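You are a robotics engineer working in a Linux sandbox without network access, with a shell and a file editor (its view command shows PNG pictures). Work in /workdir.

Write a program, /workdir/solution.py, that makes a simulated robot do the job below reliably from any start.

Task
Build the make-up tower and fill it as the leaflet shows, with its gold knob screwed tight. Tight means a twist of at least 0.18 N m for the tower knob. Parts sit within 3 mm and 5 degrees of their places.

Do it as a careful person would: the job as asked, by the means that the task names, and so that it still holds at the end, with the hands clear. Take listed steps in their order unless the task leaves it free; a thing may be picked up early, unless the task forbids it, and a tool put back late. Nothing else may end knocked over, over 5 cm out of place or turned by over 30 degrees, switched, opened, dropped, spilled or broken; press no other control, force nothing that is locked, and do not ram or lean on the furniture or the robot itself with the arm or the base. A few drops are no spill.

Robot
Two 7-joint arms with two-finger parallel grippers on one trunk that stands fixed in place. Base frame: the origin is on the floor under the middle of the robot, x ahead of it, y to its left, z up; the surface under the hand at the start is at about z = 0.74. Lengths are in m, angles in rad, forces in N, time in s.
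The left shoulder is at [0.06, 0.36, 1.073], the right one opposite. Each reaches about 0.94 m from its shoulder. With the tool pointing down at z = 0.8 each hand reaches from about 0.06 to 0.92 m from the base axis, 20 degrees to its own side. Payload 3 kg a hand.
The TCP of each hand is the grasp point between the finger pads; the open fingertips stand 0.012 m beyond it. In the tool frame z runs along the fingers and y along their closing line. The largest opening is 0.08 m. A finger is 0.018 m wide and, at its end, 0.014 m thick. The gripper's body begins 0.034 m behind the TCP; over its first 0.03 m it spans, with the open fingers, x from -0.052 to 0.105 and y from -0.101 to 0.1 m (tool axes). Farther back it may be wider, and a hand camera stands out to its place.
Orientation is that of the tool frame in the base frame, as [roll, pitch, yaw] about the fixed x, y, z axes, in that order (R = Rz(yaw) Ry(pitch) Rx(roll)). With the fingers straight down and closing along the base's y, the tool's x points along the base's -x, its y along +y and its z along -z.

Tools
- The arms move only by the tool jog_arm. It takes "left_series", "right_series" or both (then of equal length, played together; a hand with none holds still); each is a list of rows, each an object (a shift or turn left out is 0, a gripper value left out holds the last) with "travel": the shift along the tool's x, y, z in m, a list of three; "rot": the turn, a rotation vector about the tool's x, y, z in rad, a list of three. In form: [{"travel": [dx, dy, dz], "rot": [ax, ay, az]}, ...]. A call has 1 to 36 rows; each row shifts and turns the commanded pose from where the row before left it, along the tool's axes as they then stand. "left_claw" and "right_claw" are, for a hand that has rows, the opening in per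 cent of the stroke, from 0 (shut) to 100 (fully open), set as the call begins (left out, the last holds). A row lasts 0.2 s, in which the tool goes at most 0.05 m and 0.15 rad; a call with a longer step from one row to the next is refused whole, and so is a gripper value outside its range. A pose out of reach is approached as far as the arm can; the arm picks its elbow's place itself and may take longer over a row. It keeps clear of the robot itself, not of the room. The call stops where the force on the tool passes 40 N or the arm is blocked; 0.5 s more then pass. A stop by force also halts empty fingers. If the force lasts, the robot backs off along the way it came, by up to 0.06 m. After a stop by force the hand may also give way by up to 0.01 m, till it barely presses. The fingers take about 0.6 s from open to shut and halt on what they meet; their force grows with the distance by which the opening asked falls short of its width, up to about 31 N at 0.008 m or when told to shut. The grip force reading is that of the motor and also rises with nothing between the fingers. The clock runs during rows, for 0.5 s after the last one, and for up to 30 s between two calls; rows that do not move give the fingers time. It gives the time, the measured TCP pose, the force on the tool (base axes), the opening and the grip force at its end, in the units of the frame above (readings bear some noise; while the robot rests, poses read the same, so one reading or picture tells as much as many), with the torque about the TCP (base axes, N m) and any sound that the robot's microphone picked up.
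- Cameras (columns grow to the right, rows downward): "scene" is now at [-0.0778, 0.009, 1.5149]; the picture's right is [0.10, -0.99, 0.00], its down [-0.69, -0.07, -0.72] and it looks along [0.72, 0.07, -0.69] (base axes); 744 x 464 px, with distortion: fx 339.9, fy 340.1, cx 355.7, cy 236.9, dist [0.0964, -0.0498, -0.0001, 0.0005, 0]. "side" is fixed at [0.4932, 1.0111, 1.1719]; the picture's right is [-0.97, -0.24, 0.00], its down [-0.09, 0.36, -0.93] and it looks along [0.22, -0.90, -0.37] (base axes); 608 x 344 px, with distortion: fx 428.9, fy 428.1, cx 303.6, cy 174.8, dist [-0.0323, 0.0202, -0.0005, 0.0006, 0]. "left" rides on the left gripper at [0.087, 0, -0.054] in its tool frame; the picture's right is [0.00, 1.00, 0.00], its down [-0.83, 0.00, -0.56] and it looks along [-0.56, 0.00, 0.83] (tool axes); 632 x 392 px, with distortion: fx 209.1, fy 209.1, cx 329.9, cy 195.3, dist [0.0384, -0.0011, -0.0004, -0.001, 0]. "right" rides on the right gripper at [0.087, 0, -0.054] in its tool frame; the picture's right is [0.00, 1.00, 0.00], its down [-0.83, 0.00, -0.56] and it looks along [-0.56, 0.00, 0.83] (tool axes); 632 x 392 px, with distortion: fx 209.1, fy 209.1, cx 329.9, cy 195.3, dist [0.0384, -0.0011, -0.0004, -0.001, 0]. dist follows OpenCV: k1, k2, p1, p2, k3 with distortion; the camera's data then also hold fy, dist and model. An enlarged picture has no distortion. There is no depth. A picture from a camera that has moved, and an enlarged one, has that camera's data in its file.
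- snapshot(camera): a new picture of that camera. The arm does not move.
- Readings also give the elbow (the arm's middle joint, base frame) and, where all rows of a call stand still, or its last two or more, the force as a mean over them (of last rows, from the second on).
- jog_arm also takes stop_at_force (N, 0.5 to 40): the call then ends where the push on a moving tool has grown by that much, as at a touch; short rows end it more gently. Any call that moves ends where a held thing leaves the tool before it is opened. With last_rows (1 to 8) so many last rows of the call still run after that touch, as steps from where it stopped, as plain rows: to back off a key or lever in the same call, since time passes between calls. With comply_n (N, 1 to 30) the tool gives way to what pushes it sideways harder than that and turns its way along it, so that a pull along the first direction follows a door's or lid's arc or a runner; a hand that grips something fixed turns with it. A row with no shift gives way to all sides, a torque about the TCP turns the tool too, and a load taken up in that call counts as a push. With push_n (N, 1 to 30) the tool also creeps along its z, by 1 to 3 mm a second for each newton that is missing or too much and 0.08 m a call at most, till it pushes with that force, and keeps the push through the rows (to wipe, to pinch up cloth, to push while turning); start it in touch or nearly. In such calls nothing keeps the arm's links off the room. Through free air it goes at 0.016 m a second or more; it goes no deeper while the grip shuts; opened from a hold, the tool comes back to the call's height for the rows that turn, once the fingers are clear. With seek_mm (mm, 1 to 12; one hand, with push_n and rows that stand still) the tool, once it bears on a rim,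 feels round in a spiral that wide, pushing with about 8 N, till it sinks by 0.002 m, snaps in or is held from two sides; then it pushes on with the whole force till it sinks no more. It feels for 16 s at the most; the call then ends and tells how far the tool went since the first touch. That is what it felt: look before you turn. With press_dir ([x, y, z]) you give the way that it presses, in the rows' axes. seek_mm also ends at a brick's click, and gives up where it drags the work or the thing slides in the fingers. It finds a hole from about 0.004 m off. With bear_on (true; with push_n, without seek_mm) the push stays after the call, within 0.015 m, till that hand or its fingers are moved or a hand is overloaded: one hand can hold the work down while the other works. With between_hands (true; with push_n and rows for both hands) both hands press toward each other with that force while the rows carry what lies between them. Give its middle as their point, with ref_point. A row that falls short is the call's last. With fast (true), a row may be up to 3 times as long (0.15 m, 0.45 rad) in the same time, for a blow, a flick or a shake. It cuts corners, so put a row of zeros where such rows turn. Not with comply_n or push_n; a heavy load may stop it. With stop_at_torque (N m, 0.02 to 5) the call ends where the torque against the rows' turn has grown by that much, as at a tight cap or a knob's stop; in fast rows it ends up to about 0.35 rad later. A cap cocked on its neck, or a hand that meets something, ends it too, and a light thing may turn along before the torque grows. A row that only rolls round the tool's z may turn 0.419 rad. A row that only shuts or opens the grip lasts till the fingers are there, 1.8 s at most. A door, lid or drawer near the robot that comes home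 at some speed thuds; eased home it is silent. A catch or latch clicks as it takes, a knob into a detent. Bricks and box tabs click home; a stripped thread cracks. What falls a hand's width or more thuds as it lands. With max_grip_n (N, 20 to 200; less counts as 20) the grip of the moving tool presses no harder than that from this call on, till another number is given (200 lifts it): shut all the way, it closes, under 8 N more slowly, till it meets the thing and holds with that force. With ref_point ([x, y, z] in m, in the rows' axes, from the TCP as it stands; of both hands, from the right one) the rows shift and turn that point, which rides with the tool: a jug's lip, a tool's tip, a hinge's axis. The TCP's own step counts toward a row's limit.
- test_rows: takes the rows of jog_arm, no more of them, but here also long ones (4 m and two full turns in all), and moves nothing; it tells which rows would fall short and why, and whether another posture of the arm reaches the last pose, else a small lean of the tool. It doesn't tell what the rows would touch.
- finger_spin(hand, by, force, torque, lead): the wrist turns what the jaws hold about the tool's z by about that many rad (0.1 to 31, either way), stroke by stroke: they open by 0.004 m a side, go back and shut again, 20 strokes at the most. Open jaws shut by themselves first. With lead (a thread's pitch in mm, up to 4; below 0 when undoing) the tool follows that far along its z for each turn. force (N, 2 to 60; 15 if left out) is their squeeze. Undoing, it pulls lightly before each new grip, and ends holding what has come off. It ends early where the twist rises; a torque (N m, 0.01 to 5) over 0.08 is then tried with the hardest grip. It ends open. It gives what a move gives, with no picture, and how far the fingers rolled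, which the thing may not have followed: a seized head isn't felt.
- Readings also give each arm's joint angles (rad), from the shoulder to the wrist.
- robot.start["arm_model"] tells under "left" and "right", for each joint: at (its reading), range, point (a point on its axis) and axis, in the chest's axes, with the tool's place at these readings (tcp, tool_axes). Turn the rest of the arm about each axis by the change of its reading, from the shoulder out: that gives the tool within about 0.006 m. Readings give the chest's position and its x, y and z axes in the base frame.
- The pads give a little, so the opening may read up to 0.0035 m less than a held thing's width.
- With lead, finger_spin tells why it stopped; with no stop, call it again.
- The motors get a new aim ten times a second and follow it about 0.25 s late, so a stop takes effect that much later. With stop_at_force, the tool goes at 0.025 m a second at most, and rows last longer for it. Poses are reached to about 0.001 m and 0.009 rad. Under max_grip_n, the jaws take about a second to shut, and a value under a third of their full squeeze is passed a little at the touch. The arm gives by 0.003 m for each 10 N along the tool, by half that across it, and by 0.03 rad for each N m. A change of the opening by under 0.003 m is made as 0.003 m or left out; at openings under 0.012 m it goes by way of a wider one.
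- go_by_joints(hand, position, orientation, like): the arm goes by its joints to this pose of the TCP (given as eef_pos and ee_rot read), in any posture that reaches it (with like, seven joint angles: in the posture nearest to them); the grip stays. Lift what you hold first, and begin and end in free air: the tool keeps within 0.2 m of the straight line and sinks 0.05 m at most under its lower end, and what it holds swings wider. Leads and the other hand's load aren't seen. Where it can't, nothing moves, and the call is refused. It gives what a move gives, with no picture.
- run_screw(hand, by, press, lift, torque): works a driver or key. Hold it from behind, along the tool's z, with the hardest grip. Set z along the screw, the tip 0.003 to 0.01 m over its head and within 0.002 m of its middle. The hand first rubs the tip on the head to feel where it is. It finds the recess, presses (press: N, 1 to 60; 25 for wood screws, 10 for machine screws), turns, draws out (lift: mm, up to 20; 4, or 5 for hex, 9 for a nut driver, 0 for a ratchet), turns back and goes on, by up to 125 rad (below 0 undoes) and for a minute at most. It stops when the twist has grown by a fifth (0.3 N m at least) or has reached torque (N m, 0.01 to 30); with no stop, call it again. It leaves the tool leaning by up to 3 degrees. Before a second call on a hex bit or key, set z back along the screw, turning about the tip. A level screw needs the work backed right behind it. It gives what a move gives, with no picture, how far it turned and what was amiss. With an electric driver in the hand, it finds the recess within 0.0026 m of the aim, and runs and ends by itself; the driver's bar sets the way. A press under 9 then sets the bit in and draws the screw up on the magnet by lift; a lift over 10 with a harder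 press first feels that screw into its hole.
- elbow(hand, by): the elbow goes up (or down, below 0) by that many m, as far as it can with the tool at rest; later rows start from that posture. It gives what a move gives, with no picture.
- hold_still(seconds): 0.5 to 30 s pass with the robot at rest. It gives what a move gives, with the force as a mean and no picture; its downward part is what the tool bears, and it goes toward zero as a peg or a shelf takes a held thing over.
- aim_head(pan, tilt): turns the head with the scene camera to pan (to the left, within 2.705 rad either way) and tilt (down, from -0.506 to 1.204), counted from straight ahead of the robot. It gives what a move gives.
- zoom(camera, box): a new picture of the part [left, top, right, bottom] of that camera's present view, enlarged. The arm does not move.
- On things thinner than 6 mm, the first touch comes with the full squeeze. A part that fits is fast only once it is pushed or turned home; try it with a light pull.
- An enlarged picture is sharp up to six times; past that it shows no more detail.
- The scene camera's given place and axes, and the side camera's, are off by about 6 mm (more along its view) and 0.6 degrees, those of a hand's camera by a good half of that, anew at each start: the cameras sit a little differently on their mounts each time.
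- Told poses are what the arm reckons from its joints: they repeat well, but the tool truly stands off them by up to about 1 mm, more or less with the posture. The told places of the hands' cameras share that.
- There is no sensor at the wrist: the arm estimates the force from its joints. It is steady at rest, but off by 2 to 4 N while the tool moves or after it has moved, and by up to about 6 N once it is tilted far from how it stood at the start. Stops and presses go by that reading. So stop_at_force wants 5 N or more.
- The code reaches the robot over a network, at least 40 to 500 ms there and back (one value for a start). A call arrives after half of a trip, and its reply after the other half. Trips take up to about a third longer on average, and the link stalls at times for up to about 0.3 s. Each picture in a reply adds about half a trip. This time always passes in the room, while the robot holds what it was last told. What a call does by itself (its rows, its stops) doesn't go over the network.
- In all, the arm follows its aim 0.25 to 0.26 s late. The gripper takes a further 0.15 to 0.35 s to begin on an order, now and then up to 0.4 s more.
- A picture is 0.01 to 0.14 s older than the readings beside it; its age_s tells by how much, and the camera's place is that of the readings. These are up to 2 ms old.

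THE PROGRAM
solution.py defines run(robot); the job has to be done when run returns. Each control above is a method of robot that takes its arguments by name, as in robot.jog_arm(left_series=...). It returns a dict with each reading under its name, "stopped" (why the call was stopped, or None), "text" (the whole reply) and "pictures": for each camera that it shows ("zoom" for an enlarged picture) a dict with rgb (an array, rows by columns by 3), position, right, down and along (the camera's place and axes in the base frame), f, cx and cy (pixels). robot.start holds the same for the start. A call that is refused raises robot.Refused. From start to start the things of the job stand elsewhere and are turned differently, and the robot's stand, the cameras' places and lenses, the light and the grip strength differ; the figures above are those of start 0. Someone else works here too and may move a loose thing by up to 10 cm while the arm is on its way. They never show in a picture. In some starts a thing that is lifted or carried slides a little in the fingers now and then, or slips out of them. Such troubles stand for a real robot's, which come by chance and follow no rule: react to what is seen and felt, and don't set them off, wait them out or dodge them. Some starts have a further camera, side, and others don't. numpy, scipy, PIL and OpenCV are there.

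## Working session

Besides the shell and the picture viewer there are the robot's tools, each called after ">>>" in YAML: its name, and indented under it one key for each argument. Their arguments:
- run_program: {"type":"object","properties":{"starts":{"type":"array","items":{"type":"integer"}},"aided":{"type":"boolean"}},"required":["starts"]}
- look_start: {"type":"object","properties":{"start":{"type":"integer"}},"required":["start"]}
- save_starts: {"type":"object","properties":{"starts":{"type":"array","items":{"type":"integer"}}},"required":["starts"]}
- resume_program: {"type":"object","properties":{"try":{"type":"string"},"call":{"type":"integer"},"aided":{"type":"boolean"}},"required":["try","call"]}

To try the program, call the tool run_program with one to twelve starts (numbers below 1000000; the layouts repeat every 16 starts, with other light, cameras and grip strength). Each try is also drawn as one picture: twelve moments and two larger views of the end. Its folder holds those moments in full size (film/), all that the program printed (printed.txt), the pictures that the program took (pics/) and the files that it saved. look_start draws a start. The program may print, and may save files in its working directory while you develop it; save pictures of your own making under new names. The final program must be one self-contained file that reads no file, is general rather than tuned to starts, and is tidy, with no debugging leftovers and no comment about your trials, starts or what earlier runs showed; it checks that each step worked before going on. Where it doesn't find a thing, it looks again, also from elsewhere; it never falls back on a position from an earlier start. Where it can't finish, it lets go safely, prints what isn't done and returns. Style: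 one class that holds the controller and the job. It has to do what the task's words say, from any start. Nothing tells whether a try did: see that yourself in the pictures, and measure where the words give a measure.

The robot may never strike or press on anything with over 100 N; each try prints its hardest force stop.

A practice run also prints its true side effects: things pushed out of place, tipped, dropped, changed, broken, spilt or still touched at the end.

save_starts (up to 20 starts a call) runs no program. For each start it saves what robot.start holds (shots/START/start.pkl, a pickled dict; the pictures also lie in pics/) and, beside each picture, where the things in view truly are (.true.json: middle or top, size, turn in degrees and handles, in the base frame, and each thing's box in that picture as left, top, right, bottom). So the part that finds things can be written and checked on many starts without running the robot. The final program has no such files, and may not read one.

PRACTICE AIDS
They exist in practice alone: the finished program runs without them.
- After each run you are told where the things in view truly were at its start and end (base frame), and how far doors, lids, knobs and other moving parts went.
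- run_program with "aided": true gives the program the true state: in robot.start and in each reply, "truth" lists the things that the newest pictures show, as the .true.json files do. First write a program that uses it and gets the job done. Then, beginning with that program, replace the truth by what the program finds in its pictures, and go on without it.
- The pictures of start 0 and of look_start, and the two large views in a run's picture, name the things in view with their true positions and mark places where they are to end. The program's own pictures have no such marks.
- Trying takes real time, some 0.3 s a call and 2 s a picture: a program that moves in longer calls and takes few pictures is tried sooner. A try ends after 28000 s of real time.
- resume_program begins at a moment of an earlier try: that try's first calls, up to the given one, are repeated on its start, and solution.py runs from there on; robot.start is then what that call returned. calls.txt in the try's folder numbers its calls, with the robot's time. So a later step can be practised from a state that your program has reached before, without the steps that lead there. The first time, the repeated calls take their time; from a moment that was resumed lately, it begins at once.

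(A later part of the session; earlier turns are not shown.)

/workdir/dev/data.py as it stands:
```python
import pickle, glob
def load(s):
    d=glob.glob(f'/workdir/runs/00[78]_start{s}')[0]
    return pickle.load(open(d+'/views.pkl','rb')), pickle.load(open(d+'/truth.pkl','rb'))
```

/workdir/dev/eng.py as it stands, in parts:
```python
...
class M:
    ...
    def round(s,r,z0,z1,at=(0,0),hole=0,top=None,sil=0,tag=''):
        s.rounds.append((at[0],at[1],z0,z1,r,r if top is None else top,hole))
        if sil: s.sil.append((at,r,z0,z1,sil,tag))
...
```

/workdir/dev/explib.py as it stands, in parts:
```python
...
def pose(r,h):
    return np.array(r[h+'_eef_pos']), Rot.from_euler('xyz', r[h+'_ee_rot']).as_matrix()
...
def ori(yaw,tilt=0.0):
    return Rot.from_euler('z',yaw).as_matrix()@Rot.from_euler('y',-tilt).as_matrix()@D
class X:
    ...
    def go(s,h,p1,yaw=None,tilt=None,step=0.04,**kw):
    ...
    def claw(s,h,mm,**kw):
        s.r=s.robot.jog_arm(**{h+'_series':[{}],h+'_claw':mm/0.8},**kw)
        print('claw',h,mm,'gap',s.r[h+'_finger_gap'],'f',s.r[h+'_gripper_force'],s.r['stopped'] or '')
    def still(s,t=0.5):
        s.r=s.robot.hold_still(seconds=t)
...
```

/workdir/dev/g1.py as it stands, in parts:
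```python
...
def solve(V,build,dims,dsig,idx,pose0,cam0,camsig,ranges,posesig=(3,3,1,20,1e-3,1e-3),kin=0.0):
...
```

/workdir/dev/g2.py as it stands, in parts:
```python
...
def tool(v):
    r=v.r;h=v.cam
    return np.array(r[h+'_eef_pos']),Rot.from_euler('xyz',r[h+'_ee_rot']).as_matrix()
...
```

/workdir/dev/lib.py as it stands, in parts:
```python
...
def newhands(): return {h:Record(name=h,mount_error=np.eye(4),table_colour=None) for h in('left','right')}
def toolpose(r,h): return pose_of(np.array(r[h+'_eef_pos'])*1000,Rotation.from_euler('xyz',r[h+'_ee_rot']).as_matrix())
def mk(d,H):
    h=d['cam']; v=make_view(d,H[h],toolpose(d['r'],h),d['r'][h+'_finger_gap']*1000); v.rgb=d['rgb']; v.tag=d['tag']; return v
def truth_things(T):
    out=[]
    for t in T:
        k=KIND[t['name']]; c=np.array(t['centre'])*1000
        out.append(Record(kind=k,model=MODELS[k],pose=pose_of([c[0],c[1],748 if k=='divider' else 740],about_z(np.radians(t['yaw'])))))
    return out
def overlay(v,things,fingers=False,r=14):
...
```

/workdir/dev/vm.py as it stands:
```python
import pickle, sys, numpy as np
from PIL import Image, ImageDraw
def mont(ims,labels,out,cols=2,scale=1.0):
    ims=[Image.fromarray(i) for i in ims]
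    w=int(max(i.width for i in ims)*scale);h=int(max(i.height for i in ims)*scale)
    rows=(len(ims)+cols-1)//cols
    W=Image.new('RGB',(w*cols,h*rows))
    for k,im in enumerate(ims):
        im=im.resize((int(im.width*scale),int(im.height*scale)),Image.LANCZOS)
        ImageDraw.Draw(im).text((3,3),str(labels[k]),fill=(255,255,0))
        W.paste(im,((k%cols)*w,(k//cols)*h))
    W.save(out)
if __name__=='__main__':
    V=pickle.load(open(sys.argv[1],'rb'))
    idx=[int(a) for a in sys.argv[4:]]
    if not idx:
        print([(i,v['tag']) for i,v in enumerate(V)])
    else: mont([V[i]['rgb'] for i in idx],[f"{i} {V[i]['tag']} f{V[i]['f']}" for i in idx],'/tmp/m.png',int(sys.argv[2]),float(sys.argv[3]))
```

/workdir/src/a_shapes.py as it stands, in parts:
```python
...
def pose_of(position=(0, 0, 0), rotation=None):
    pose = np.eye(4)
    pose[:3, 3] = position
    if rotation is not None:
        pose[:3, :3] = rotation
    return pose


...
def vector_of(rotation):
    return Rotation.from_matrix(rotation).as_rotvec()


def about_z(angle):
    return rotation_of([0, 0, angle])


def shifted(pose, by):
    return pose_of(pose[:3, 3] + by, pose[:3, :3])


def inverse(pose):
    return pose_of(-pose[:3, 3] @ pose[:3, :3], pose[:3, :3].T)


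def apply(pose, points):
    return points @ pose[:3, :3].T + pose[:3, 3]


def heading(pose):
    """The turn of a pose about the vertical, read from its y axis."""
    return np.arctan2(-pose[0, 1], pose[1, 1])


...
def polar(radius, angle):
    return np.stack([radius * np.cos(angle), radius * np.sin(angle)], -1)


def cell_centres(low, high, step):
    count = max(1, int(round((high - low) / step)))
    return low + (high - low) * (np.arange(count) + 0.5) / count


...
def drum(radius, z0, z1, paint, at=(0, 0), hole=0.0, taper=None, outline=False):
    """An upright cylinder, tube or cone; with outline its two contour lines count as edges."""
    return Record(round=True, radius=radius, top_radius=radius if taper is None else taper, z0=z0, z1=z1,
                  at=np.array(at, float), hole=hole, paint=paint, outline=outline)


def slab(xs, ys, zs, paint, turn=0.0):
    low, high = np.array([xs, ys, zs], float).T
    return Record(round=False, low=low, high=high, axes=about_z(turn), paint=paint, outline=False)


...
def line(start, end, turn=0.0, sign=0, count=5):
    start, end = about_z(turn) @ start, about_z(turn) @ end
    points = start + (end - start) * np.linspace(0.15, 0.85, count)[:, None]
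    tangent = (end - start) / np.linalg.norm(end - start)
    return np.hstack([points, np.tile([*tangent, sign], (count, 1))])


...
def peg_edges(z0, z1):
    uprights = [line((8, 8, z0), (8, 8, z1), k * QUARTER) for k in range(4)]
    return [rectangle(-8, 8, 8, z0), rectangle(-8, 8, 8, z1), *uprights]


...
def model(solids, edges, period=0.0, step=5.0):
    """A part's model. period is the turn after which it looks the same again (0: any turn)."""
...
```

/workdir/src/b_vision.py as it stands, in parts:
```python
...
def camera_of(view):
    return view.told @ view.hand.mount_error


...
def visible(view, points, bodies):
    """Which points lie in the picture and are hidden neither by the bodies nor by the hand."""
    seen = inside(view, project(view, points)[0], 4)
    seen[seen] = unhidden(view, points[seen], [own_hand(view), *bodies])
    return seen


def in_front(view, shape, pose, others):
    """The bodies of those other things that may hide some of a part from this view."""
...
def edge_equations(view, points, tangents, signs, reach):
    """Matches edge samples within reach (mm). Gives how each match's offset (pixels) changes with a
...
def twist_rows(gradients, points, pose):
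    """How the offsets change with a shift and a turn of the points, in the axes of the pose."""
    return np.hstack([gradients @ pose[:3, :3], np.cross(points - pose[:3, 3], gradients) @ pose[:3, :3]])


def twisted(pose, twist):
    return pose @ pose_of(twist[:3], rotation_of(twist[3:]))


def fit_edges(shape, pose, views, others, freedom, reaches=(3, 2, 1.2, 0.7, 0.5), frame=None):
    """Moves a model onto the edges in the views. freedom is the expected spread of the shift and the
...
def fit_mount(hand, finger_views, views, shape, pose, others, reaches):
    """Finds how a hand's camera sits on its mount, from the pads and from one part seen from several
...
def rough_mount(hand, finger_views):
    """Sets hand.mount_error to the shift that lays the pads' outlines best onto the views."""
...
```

View /tmp/m.png

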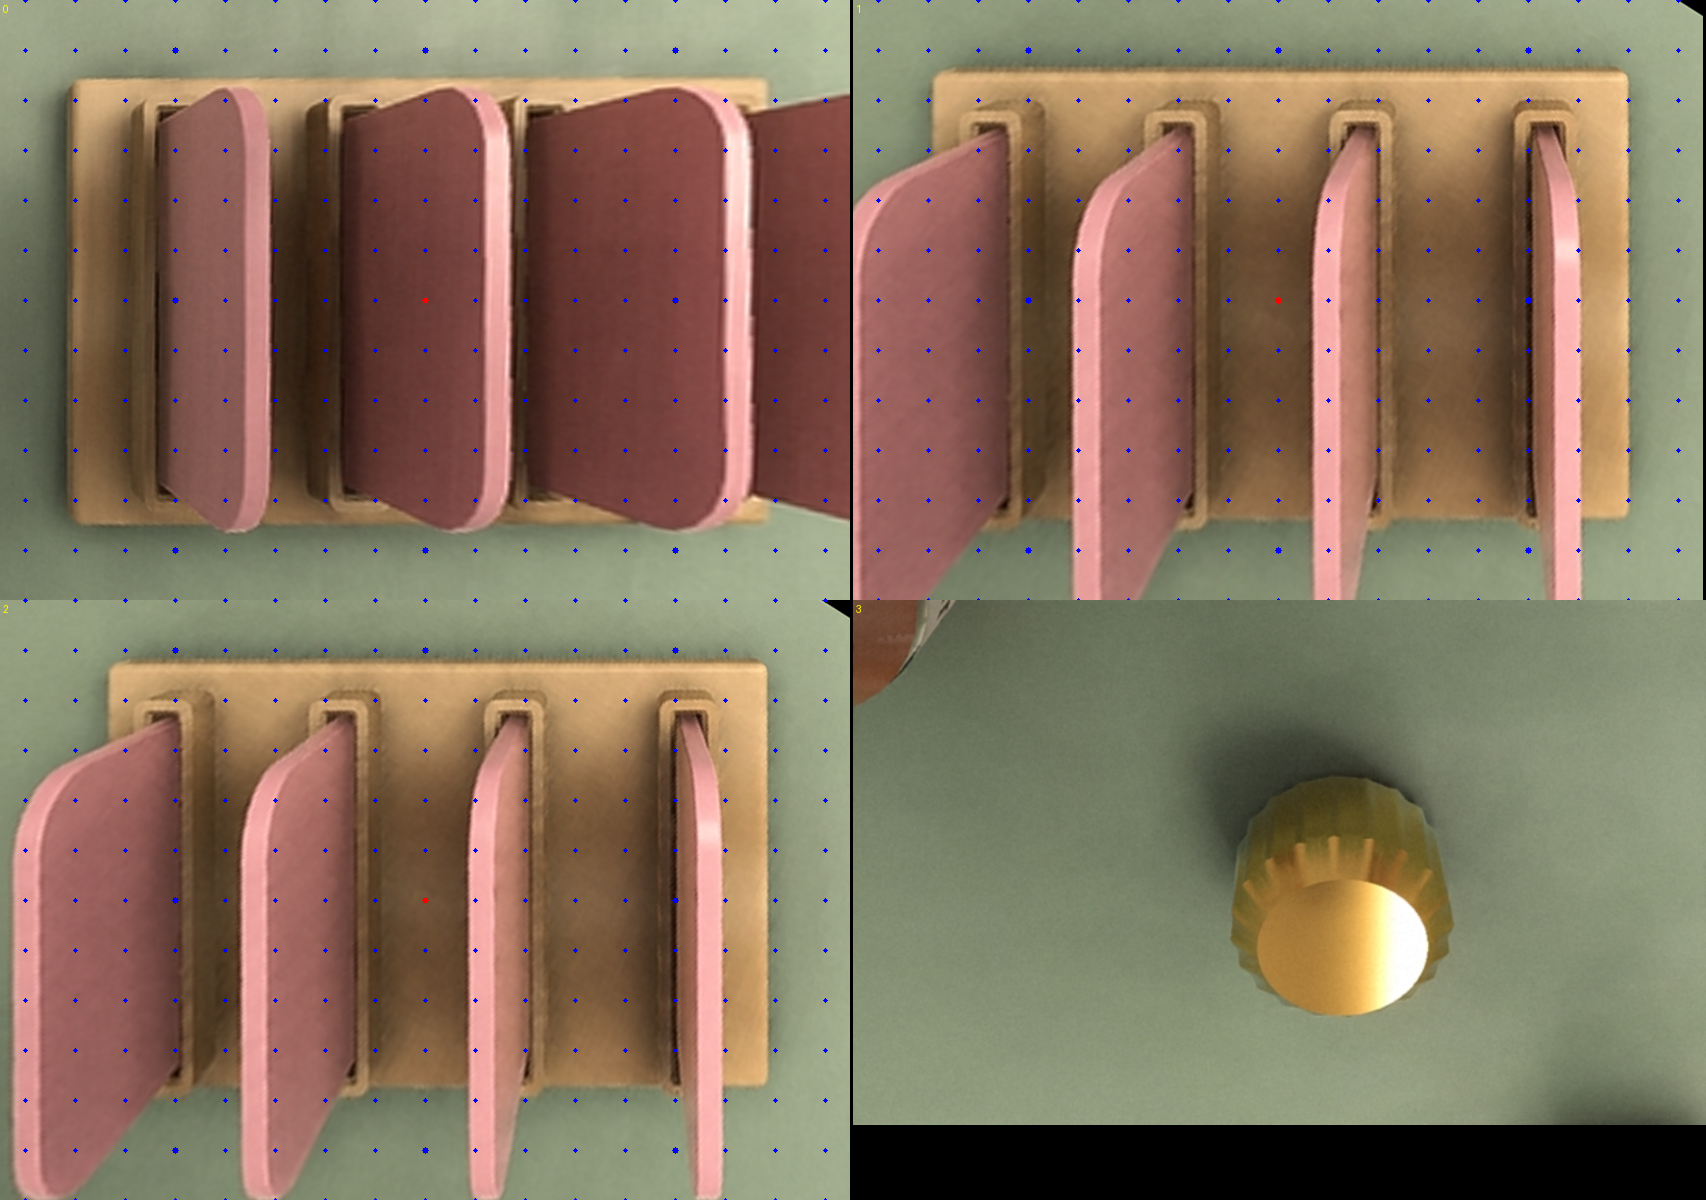

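```bash
cd /workdir; cat >> dev/lib.py <<'E'
def all_rows(view,shape,pose):
    eye=apply(inverse(pose),camera_of(view)[:3,3]); rows=[shape.edges]
    for solid in shape.solids:
        if solid.outline:
            toward=eye[:2]-solid.at; spread=np.arccos(min(1,solid.radius/max(np.hypot(*toward),1e-6)))
            for side in(-spread,spread):
                x,y=solid.at+polar(solid.radius,np.arctan2(toward[1],toward[0])+side); rows.append(line((x,y,solid.z0),(x,y,solid.z1),count=8))
    return np.vstack(rows)
_circle=circle
def fitdims(build,dims,obs,sig=1.0,free=(3,3,.2,.001,.001,.05),reaches=(2,1.5,1.2,1,.7,.7,.5,.5),fixed=(),kin=0.15,quiet=False):
    """obs: list of [pose,views,others]"""
    global circle
    def circle(radius,z,at=(0,0),sign=0):
        a=cell_centres(0,TURN,TURN/48); one=np.ones((48,1)); return np.hstack([polar(radius,a)+at,z*one,polar(1,a+QUARTER),0*one,sign*one])
    names=list(dims); nd=len(names); nv=sum(len(o[1]) for o in obs)
    x0=np.r_[list(dims.values()),np.zeros(6*len(obs)+3*nv)]; x=x0.copy(); S=1/np.r_[[1e-4 if n in fixed else sig for n in names],np.tile(free,len(obs)),np.full(3*nv,kin)]**2
    for reach in reaches:
        mk_=lambda y:build(Record(**dict(zip(names,y)))); m=mk_(x[:nd]); ms=[mk_(x[:nd]+0.01*np.eye(nd)[k]) for k in range(nd)]
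        A=np.diag(S); b=-S*(x-x0); j=nd+6*len(obs); hits=[]; out=[]
        for i,(p0,views,others) in enumerate(obs):
            for v in views:
                p=shifted(twisted(p0,x[nd+6*i:nd+6*i+6]),x[j:j+3]); rows=all_rows(v,m,p); P=apply(p,rows[:,:3]); ok=visible(v,P,[(m.solids,p),*in_front(v,m,p,others)])
                if ok.sum()>3:
                    g,off,w,hit=edge_equations(v,P[ok],rows[ok,3:6]@p[:3,:3].T,rows[ok,6],reach); J=np.zeros((ok.sum(),len(x)))
                    for k in range(nd): J[:,k]=(g*(apply(p,all_rows(v,ms[k],p)[ok,:3])-P[ok])).sum(1)/0.01
                    J[:,nd+6*i:nd+6*i+6]=twist_rows(g,P[ok],p); J[:,j:j+3]=g; A+=J.T@(J*w[:,None]); b+=J.T@(w*off); hits+=list(hit); out.append((v,Record(model=m,pose=p)))
                j+=3
        x=x+np.linalg.solve(A,b)
    sd=np.sqrt(np.diag(np.linalg.inv(A))); circle=_circle
    if not quiet: print(' '.join(f'{n}={a:.2f}({e:.2f})' for n,a,e in zip(names,x,sd)),'support',np.mean(hits).round(2),'dz',x[nd+2:nd+6*len(obs):6].round(2)[:8])
    return dict(zip(names,x)),out
E
cat > dev/t6.py <<'E'
exec(open('/workdir/dev/lib.py').read())
V=pickle.load(open('runs/005_start0/views.pkl','rb')); H=newhands(); th=truth_things(load(16)[1])
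for h,m in pickle.load(open('/tmp/m0.pkl','rb')).items(): H[h].mount_error=m
def div(d):
    return model([slab((-35,35),(-d.t,d.t),(0,34),'pink'),slab((-23,23),(-d.t,d.t),(34,d.H),'pink')],
     [*[line((-30,y,d.H),(30,y,d.H),count=12) for y in(-d.t,d.t)],*[line((x,y,8),(x,y,38),count=8) for x in(-d.L,d.L) for y in(-d.t,d.t)],
      np.array([[s*(d.L-d.r+d.r*np.cos(a)),y,d.H-d.r+d.r*np.sin(a),-s*np.sin(a),0,np.cos(a),0] for y in(-d.t,d.t) for s in(-1,1) for a in np.linspace(.2,1.37,5)])],np.pi,8)
D=[t for t in th if t.kind=='divider']; views=[mk(V[i],H) for i in range(51,59)]
rack=Record(model=MODELS['rack'],pose=pose_of([631.7,461,740],about_z(-.033)))
for t in D: t.pose=fit_edges(t.model,t.pose,views,[o for o in D if o is not t],(3,3,.01,.001,.001,.05)).pose
d,out=fitdims(div,dict(t=2,H=46,L=35,r=12),[[t.pose,views,[o for o in D if o is not t]+[rack]] for t in D],free=(3,3,.01,.001,.001,.05))
ims=[overlay(v,[t],r=10) for v,t in(out[7],out[12])]
def knob(d): return model([drum(d.r,0,d.zc,'gold',outline=True),drum(d.r,d.zc,d.H,'gold',taper=d.rt)],[circle(d.r,d.z0),circle(d.rt,d.H)])
kn=[mk(V[i],H) for i in range(76,81)]; p=pose_of([735,-185,740]); 
p=max([fit_edges(MODELS['knob'],shifted(p,[a,b,0]),kn,[],(9,9,.01,.001,.001,.001),(8,4,2,1)) for a in(-8,0,8) for b in(-8,0,8)],key=lambda f:f.support); print(p.pose[:3,3],p.support)
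d,out=fitdims(knob,dict(r=13.5,zc=16.5,H=21,rt=10.5,z0=.5),[[p.pose,kn,[]]],free=(3,3,.3,.001,.001,.001),reaches=(2,2,2,1.5,1.2,1,.7,.7,.5,.5))
ims+=[overlay(v,[t],r=10) for v,t in out[2:4]]
def large(d): return model(
        [drum(d.R, 0, d.F, 'white'), drum(d.R, d.F-1, d.H, 'copper', hole=d.Ri), drum(16, d.F, d.zp, 'copper', outline=True),
         slab((-8, 8), (-8, 8), (d.zp, d.ph), 'white'), drum(4, d.ph, 102.5, 'white', outline=True),
         *[drum(d.ro, d.F, d.rh, 'white', at, hole=d.ri+.5) for at in RINGS]],
        [circle(d.R, d.H), circle(d.Ri, d.F, sign=1), circle(d.Rf,0.3), circle(16, d.F), circle(16, d.zp), *peg_edges(d.zp, d.ph),
         *[circle(radius, z, at, sign) for at in RINGS for radius, z, sign in ((d.ro, d.rh, 1), (d.ri, d.rh2, -1))]], QUARTER, 14)
L=[t for t in th if t.kind=='large tier'][0]; lv=[mk(V[i],H) for i in range(35,51)]
p=fit_edges(L.model,L.pose,lv,[],ON_TABLE,(6,3,2,1,.5))
d,out=fitdims(large,dict(R=88,Rf=88,F=5.5,H=14,Ri=83.7,zp=61.5,ph=89,ro=16.7,ri=14,rh=14.5,rh2=13.8),[[p.pose,lv,[]]],free=(3,3,.01,.001,.001,.05),reaches=(2,2,2,1.5,1.2,1,.7,.7,.5,.5))
ims+=[overlay(v,[t],r=10) for v,t in (out[3],out[9])]
mont(ims,range(9),'/tmp/m.png',2,1.2)
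E
python3 dev/t6.py
```

```text
t=1.94(0.01) H=45.00(0.06) L=35.07(0.02) r=11.77(0.06) support 0.95 dz [-0. -0. -0.  0.]
[ 734.543 -179.895  739.991] 0.3903345724907063
r=15.02(0.02) zc=16.50(1.00) H=20.06(0.29) rt=11.23(0.01) z0=-0.91(0.30) support 0.96 dz [-0.21]
R=87.63(0.02) Rf=87.95(0.03) F=6.34(0.06) H=15.49(0.05) Ri=83.39(0.03) zp=61.96(0.05) ph=89.58(0.05) ro=16.67(0.01) ri=14.00(0.00) rh=15.36(0.04) rh2=14.31(0.04) support 0.94 dz [0.]
```

View /tmp/m.png

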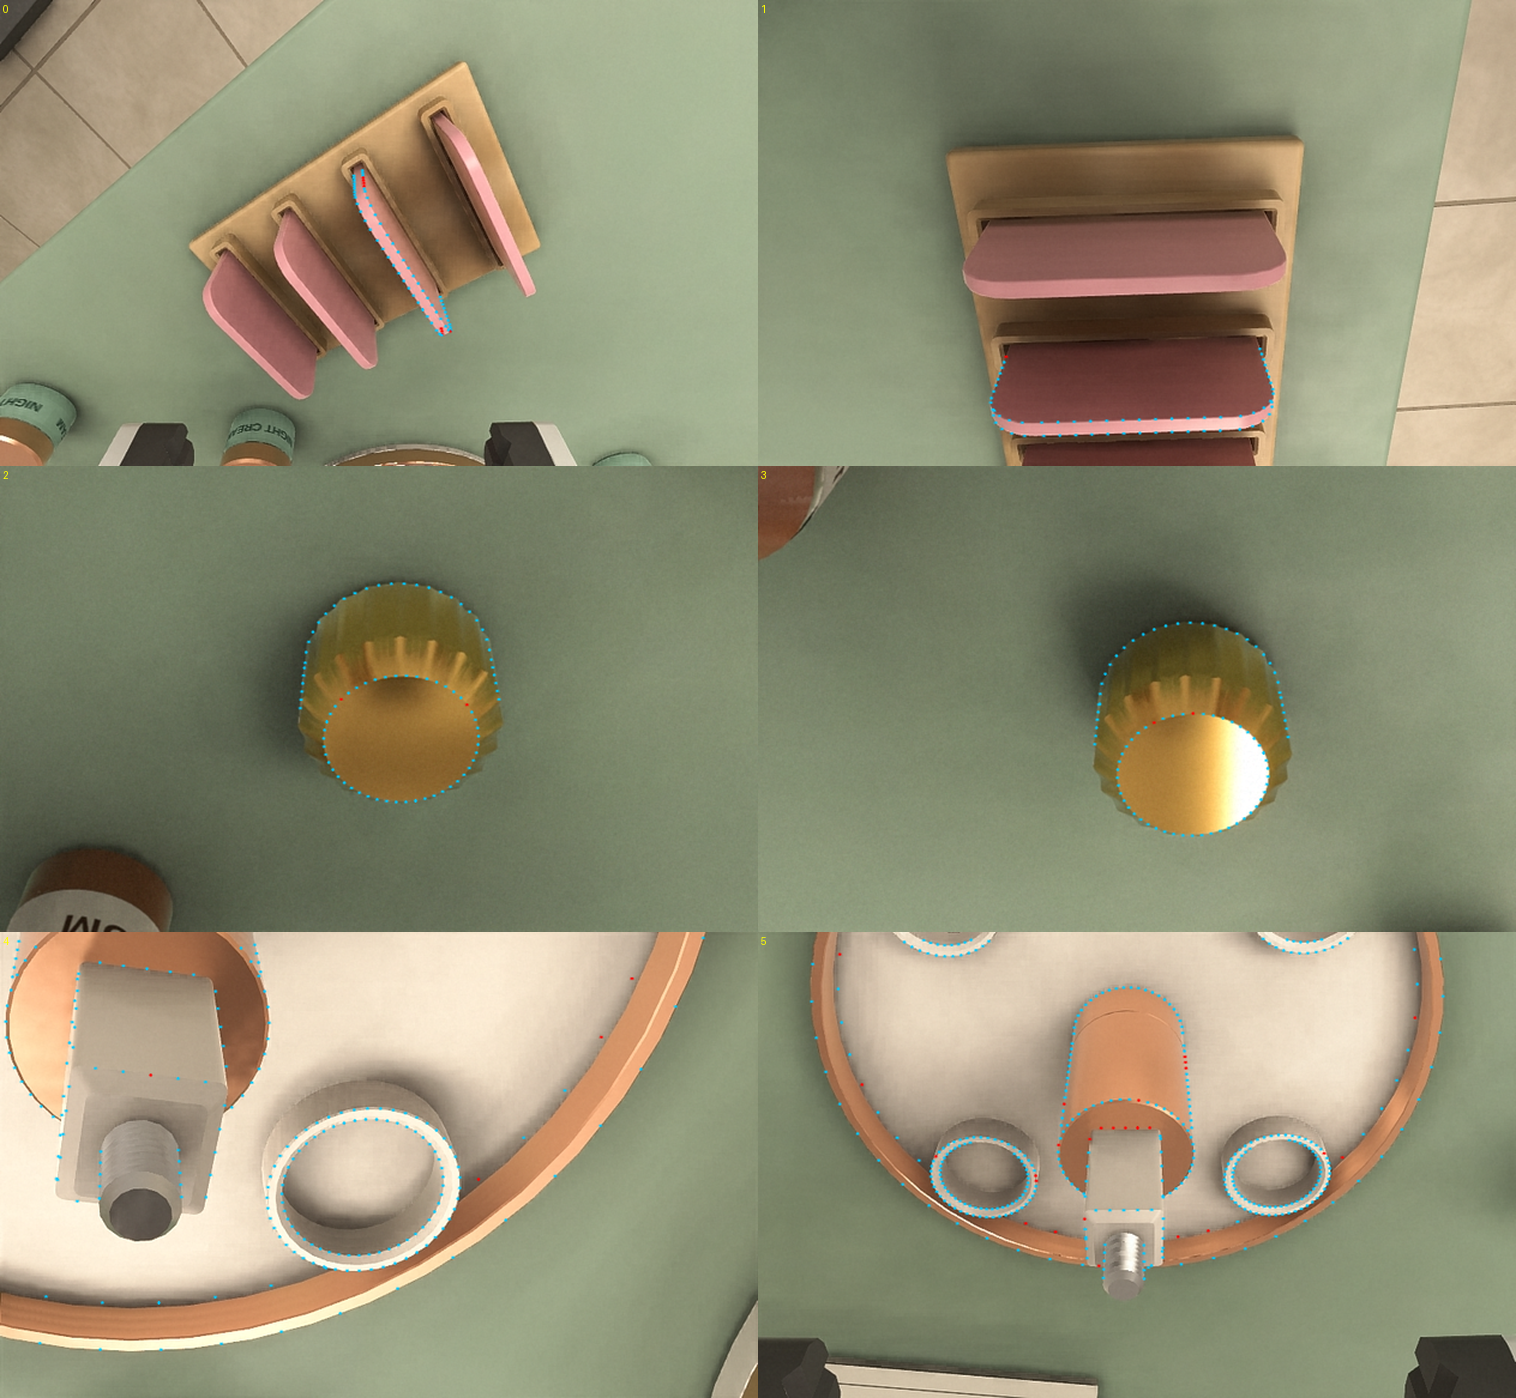

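```bash
cd /workdir; cat > dev/e4.py <<'E'
def run(robot):
    import io, contextlib
    x=X(robot); T={t['name']:t for t in robot.start['truth']}; L=np.array(T['large tier']['centre']); top=0.843
    def q(*a,**k):
        with contextlib.redirect_stdout(io.StringIO()): x.go(*a,**k)
    q('right',[0.48,-0.45,1.18],0.35,0); x.claw('left',0)
    q('left',[0.70,0.3,0.95],0,0)
    for px,py in((-30,0),(-37,0),(-44,0),(-52,0),(-30,50),(-30,-50),(-24,85),(-36,85),(0,98),(0,106),(0,-98),(30,0),(37,0),(46,0),(60,0),(75,0),(90,0),(104,0),(60,22),(90,22),(90,-22),(90,36),(30,50),(38,50)):
        a=np.arctan2(py,px); yaw=(a-np.pi+np.pi+2.3)%(2*np.pi)-2.3-np.pi+0.0
        best=None
        for yaw in np.arange(-3.0,1.6,0.1):
            p=L-ori(yaw)@np.array([px,py,0])*1e-3; c=np.hypot(p[0]-0.06,p[1]-0.36)+0.01*abs(yaw-x.yt['left'][0])+max(0,0.76-p[0])*2
            if best is None or c<best[0]: best=(c,yaw,p)
        _,yaw,p=best
        q('left',[p[0],p[1],0.87],yaw,0); q('left',[p[0],p[1],top-0.028],yaw,0); x.still(0.5)
        q('left',[p[0],p[1],0.772],yaw,0,step=0.002,stop_at_force=5)
        print('probe',px,py,'depth',round((top-x.r['left_eef_pos'][2])*1e3,1),'F',x.r['left_force'][2],'stop' if x.r['stopped'] else '')
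        q('left',[p[0],p[1],0.87],yaw,0)
    q('left',[0.66,0.15,0.87],0,0); q('left',[0.66,0.15,0.765],0,0); x.still(.5); q('left',[0.66,0.15,0.742],0,0,step=0.001,stop_at_force=5)
    print('table',x.r['left_eef_pos'],x.r['left_force'],x.r['stopped']); x.still(1); print(x.r['left_eef_pos'],x.r['left_mean force'])
    q('left',[0.66,0.15,0.87],0,0)
E
cat dev/explib.py dev/e4.py > solution.py
```

```text
(no output)
```

>>> run_program:
  starts: [29]
  aided: true

```text
start 29: the program ran to its end; ended at 239 s after 129 calls; force stops 0; side effects: none; picture: runs/009_start29/film.png
truly, at the start (base frame, m): tower base middle [0.813, 0.067, 0.757], turned -83.0 degrees; cream pot middle [0.655, 0.657, 0.76], turned 85.0 degrees; divider middle [0.713, 0.554, 0.771], turned 29.0 degrees; cream pot middle [0.668, 0.292, 0.76], turned -108.0 degrees; divider middle [0.73, 0.524, 0.771], turned 29.0 degrees; cream pot middle [0.597, -0.038, 0.76], turned -169.0 degrees; divider middle [0.747, 0.493, 0.771], turned 29.0 degrees; cream pot middle [0.597, 0.376, 0.76], turned -152.0 degrees; divider middle [0.764, 0.463, 0.771], turned 29.0 degrees; tower column middle [0.682, -0.286, 0.784], turned -139.0 degrees; large tier middle [0.817, 0.307, 0.791], turned -94.0 degrees; small tier middle [0.813, -0.198, 0.755], turned -85.0 degrees; serum bottle middle [0.72, -0.125, 0.767], turned 10.0 degrees; black lipstick middle [0.597, -0.181, 0.774], turned 35.0 degrees; serum bottle middle [0.745, -0.373, 0.767], turned 82.0 degrees; black lipstick middle [0.642, -0.137, 0.774], turned 176.0 degrees
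truly, at the end (base frame, m): tower base middle [0.813, 0.067, 0.757], turned -83.0 degrees; cream pot middle [0.655, 0.657, 0.76], turned 85.0 degrees; divider middle [0.713, 0.554, 0.771], turned 29.0 degrees; cream pot middle [0.668, 0.292, 0.76], turned -108.0 degrees; divider middle [0.73, 0.524, 0.771], turned 29.0 degrees; cream pot middle [0.597, -0.038, 0.76], turned -169.0 degrees; divider middle [0.747, 0.493, 0.771], turned 29.0 degrees; cream pot middle [0.597, 0.376, 0.76], turned -152.0 degrees; divider middle [0.764, 0.463, 0.771], turned 29.0 degrees; tower column middle [0.682, -0.286, 0.784], turned -139.0 degrees; large tier middle [0.819, 0.308, 0.791], turned -94.0 degrees; small tier middle [0.813, -0.198, 0.755], turned -85.0 degrees; serum bottle middle [0.72, -0.125, 0.767], turned 10.0 degrees; black lipstick middle [0.597, -0.181, 0.774], turned 35.0 degrees; serum bottle middle [0.745, -0.373, 0.767], turned 82.0 degrees; black lipstick middle [0.642, -0.137, 0.774], turned 176.0 degrees
claw left 0 gap 0.0 f 24.4 
probe -30 0 depth 44.7 F 2.1 stop
probe -37 0 depth 45.0 F -0.7 stop
probe -44 0 depth 45.2 F 0.4 stop
probe -52 0 depth 44.8 F 0.2 stop
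probe -30 50 depth 71.3 F 0.5 
probe -30 -50 depth 71.9 F 0.0 
probe -24 85 depth 50.1 F 1.1 stop
probe -36 85 depth 69.7 F 1.8 
probe 0 98 depth 38.8 F 1.4 stop
probe 0 106 depth 52.4 F -0.7 stop
probe 0 -98 depth 38.4 F 0.6 stop
probe 30 0 depth 69.8 F 0.7 
probe 37 0 depth 71.6 F 0.5 
probe 46 0 depth 71.7 F -0.3 
probe 60 0 depth 60.1 F -0.4 stop
probe 75 0 depth 59.7 F 1.2 stop
probe 90 0 depth 50.7 F 1.4 stop
probe 104 0 depth 58.8 F 1.9 stop
probe 60 22 depth 43.7 F 0.9 stop
probe 90 22 depth 70.5 F -0.5 
probe 90 -22 depth 64.4 F 1.9 stop
probe 90 36 depth 71.9 F 1.6 
probe 30 50 depth 71.9 F -0.1 
probe 38 50 depth 72.6 F 0.8 
table [0.6599, 0.1509, 0.7526] [-0.3, -1.5, 2.3] stopped in row 14 (left hand): the force on the tool changed by as much as was asked; the commanded pose now lies on the row's line, as far along as the tool got
[0.66, 0.1508, 0.7526] [-0.2, -1.68, 2.06]
```

```bash
cd /workdir; cat > /tmp/a.py <<'E'
exec(open('/workdir/dev/lib.py').read())
for s in (0,5,9):
    r=pickle.load(open(f'shots/{s}/start.pkl','rb'))
    for h in('left','right'):
        p=r['pictures'][h]; T=inverse(toolpose(r,h))@pose_of(np.array(p['position'])*1e3,np.array([p['right'],p['down'],p['along']]).T)
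        print(s,h,T[:3,3],T[:3,2].round(4),{k:v for k,v in p.items() if k in('f','fy','cx','cy','dist','age_s')})
for s in (16,21,25):
    V,T=load(s); H=newhands()
    for h in H:
        A=np.array([(inverse(v.tool)@v.told)[:3,[3,2]].T.ravel() for v in [mk(d,H) for d in V if d['cam']==h]]); print(s,h,A.mean(0).round(4).tolist(),A.std(0).round(3))
print(r['arm_model']['left'])
E
python3 /tmp/a.py | cut -c1-1500
```

```text
0 left [ 86.      0.196 -52.9  ] [-0.562 -0.001  0.827] {'f': 209.1, 'cx': 329.9, 'cy': 195.3, 'fy': 209.1, 'dist': array([ 0.038, -0.001, -0.   , -0.001,  0.   ]), 'age_s': 0.026}
0 right [ 86.4    -0.026 -52.7  ] [-0.563 -0.001  0.827] {'f': 209.1, 'cx': 329.9, 'cy': 195.3, 'fy': 209.1, 'dist': array([ 0.038, -0.001, -0.   , -0.001,  0.   ]), 'age_s': 0.04}
5 left [ 86.293   1.003 -52.473] [-0.561 -0.001  0.828] {'f': 209.1, 'cx': 329.9, 'cy': 195.3, 'fy': 209.1, 'dist': array([ 0.038, -0.001, -0.   , -0.001,  0.   ]), 'age_s': 0.121}
5 right [ 86.8    0.38 -52.7 ] [-0.562  0.     0.827] {'f': 209.1, 'cx': 329.9, 'cy': 195.3, 'fy': 209.1, 'dist': array([ 0.038, -0.001, -0.   , -0.001,  0.   ]), 'age_s': 0.096}
9 left [ 87.605  -0.144 -52.125] [-0.563  0.     0.826] {'f': 209.1, 'cx': 329.9, 'cy': 195.3, 'fy': 209.1, 'dist': array([ 0.038, -0.001, -0.   , -0.001,  0.   ]), 'age_s': 0.044}
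9 right [ 87.099  -0.46  -52.5  ] [-0.563  0.     0.826] {'f': 209.1, 'cx': 329.9, 'cy': 195.3, 'fy': 209.1, 'dist': array([ 0.038, -0.001, -0.   , -0.001,  0.   ]), 'age_s': 0.025}
16 left [86.3687, 0.5828, -52.3018, -0.5618, 0.0006, 0.8274] [0.52  0.433 0.077 0.    0.001 0.   ]
16 right [86.2836, 0.0329, -52.5634, -0.5627, 0.0009, 0.8266] [0.277 0.424 0.133 0.001 0.001 0.   ]
21 left [86.6954, 0.247, -52.8094, -0.5625, -0.0002, 0.8268] [0.237 0.474 0.125 0.    0.001 0.   ]
21 right [86.5739, 0.1638, -52.7258, -0.5626, 0.0003, 0.8268] [0.155 0.256 0.178 0.    0.001 0.   ]
25 left [86.4093, -0.527, -52.7935, -0.562, -0.0002, 0.8272] [0.199 0.644 0.102 0.    0.    0.   ]
25 right [86.6058, -0.0364, -52.7153, -0.5624, 0.0001, 0.8269] [0.252 0.214 0.105 0.001 0.001 0.   ]
{'at': [0.12514, 0.21991, 0.09006, 2.00381, -0.02286, 0.91996, 0.22829], 'range': [[-2.86234, 2.86234], [-1.72788, 1.72788], [-2.86234, 2.86234], [0.10472, 3.03687], [-2.86234, 2.86234], [-0.57596, 3.12414], [-3.64774, 2.07694]], 'point': [[0.06, 0.36, 0.0], [0.06, 0.36, 0.0], [0.1284, 0.3514, 0.3084], [0.207, 0.334, 0.2905], [0.5536, 0.2557, 0.1231], [0.5536, 0.2557, 0.1231], [0.6392, 0.2358, 0.016]], 'axis': [[0.0, 0.0, -1.0], [0.1248, 0.9922, 0.0], [-0.2164, 0.0272, -0.9759], [0.2114, 0.9772, -0.0196], [-0.7744, 0.1797, 0.6066], [0.225, 0.9744, -0.0014], [0.0013, 0.0012, 1.0]], 'slides': [False, False, False, False, False, False, False], 'tcp': [0.6391, 0.2357, -0.084], 'tool_axes': [[-1.0, -0.0014, 0.0013], [-0.0014, 1.0, -0.0012], [-0.0013, -0.0012, -1.0]]}
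```

```bash
cd /workdir; cat > /tmp/a.py <<'E'
exec(open('/workdir/dev/lib.py').read())
for s in (16,25):
    V,T=load(s); H=newhands()
    for d in V:
        if d['cam']=='left':
            v=mk(d,H); M=inverse(v.tool)@v.told; print(s,v.tag,M[:3,3].round(2),(vector_of(M[:3,:3]@np.array([[0,1,0],[-0.8268,0,-0.5625],[-0.5625,0,0.8268]]))*1e3).round(1),round(heading(v.tool),2),v.tool[:3,3], d['position'])
E
python3 /tmp/a.py | cut -c1-200
```

```text
16 survey [ 85.97   0.8  -52.3 ] [-0.8  1.1 -0.2] -0.35 [ 480.1  400.3 1179.9] [0.4   0.43  1.232]
16 survey [ 85.97   0.8  -52.3 ] [-0.8  1.1 -0.2] -0.35 [ 480.1  400.3 1179.9] [0.4   0.43  1.232]
16 survey [ 85.97   0.8  -52.3 ] [-0.8  1.1 -0.2] -0.35 [ 480.1  400.3 1179.9] [0.4   0.43  1.232]
16 fing [ 85.97   0.8  -52.3 ] [-0.8  1.1 -0.2] -0.35 [ 480.1  400.3 1179.9] [0.4   0.43  1.232]
16 base [ 86.19   0.7  -52.4 ] [-1.5  0.5 -0.5] -0.34 [777.1 110.6 889.3] [0.696 0.14  0.942]
16 base [ 87.44   0.61 -52.2 ] [ 1.3  1.7 -0.9] -1.9 [778.3 111.4 890.8] [0.807 0.194 0.943]
16 base [ 86.96  -0.55 -52.42] [ 2.   0.9 -0.1] 2.85 [778.4 111.3 900.3] [0.84  0.093 0.979]
16 base [ 86.47   0.69 -52.19] [-2.1 -0.2 -1. ] -0.34 [721.3 131.2 920.2] [0.629 0.165 0.945]
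25 survey [ 86.49  -0.94 -52.8 ] [ 1.1  1.  -1.4] -0.35 [ 479.5  400.1 1180.1] [0.398 0.428 1.233]
25 survey [ 86.49  -0.94 -52.8 ] [ 1.1  1.  -1.4] -0.35 [ 479.5  400.1 1180.1] [0.398 0.428 1.233]
25 survey [ 86.49  -0.94 -52.8 ] [ 1.1  1.  -1.4] -0.35 [ 479.5  400.1 1180.1] [0.398 0.428 1.233]
25 fing [ 86.49  -0.94 -52.8 ] [ 1.1  1.  -1.4] -0.35 [ 479.5  400.1 1180.1] [0.398 0.428 1.233]
25 base [ 86.3   -0.81 -52.87] [ 0.8  0.6 -0.2] -0.4 [759.8  63.8 890.8] [0.68  0.097 0.944]
25 base [ 85.93   0.05 -52.6 ] [-0.5 -0.3  0.2] -1.97 [770.1  62.  889.6] [0.803 0.141 0.942]
25 base [ 86.46   0.96 -52.7 ] [ 0.3  0.1 -0.6] 2.79 [797.6  50.5 900.4] [0.856 0.028 0.98 ]
25 base [ 86.63  -0.66 -52.97] [0.7 0.2 0.9] -0.4 [706.   89.3 920.3] [0.615 0.127 0.946]
```

```bash
cd /workdir; cat > /tmp/a.py <<'E'
exec(open('/workdir/dev/lib.py').read())
MOUNT=pose_of((86.4,0,-52.6),np.array([[0,1,0],[-0.8268,0,-0.5625],[-0.5625,0,0.8268]]).T)
for mode in 'AB':
  R=[];K=[]
  for s in range(16,32):
    V,T=load(s); H=newhands(); th=truth_things(T)
    for h in H:
        F=[mk(d,H) for d in V if d['tag']=='fing' and d['cam']==h]; B=[mk(d,H) for d in V if d['tag']=='base' and d['cam']==h]
        for v in F+B:
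            if mode=='A': v.tool=v.told@inverse(MOUNT)
            else: v.told=v.tool@MOUNT
        rough_mount(H[h],F); fit_mount(H[h],F,[],th[0].model,th[0].pose,[],(2,1,0.5))
        r=fit_mount(H[h],F,B,th[0].model,th[0].pose,th[1:],(10,6,3,2,1.2,0.7,0.5,0.5)); K.append(r.kin.reshape(-1,3))
        R.append(np.r_[(r.pose-th[0].pose)[:3,3],H[h].mount_error[:3,3],vector_of(H[h].mount_error[:3,:3])*1e3])
  print(mode,'kin rms',np.sqrt((np.array(K)**2).mean((0,1))),'mean by view',np.mean(K,0).ravel().round(2)); print(np.mean(R,0),np.std(R,0))
E
python3 /tmp/a.py
```

```text
A kin rms [0.242 0.177 0.145] mean by view [ 0.05 -0.01 -0.07  0.24 -0.04  0.04 -0.07  0.07  0.06 -0.22 -0.01 -0.03]
[-0.186  0.285 -0.277 -0.613  0.085 -2.123 -0.522 -1.615  0.024] [0.704 0.787 0.478 1.658 2.296 4.932 3.796 2.732 3.027]
B kin rms [0.142 0.15  0.126] mean by view [ 0.06 -0.04 -0.07  0.05 -0.05  0.03 -0.03  0.06 -0.01 -0.08  0.02  0.04]
[-0.02   0.135 -0.116 -0.587  0.127 -2.155 -0.048 -1.815  0.085] [0.434 0.493 0.448 1.616 2.3   4.921 3.82  2.863 2.993]
```

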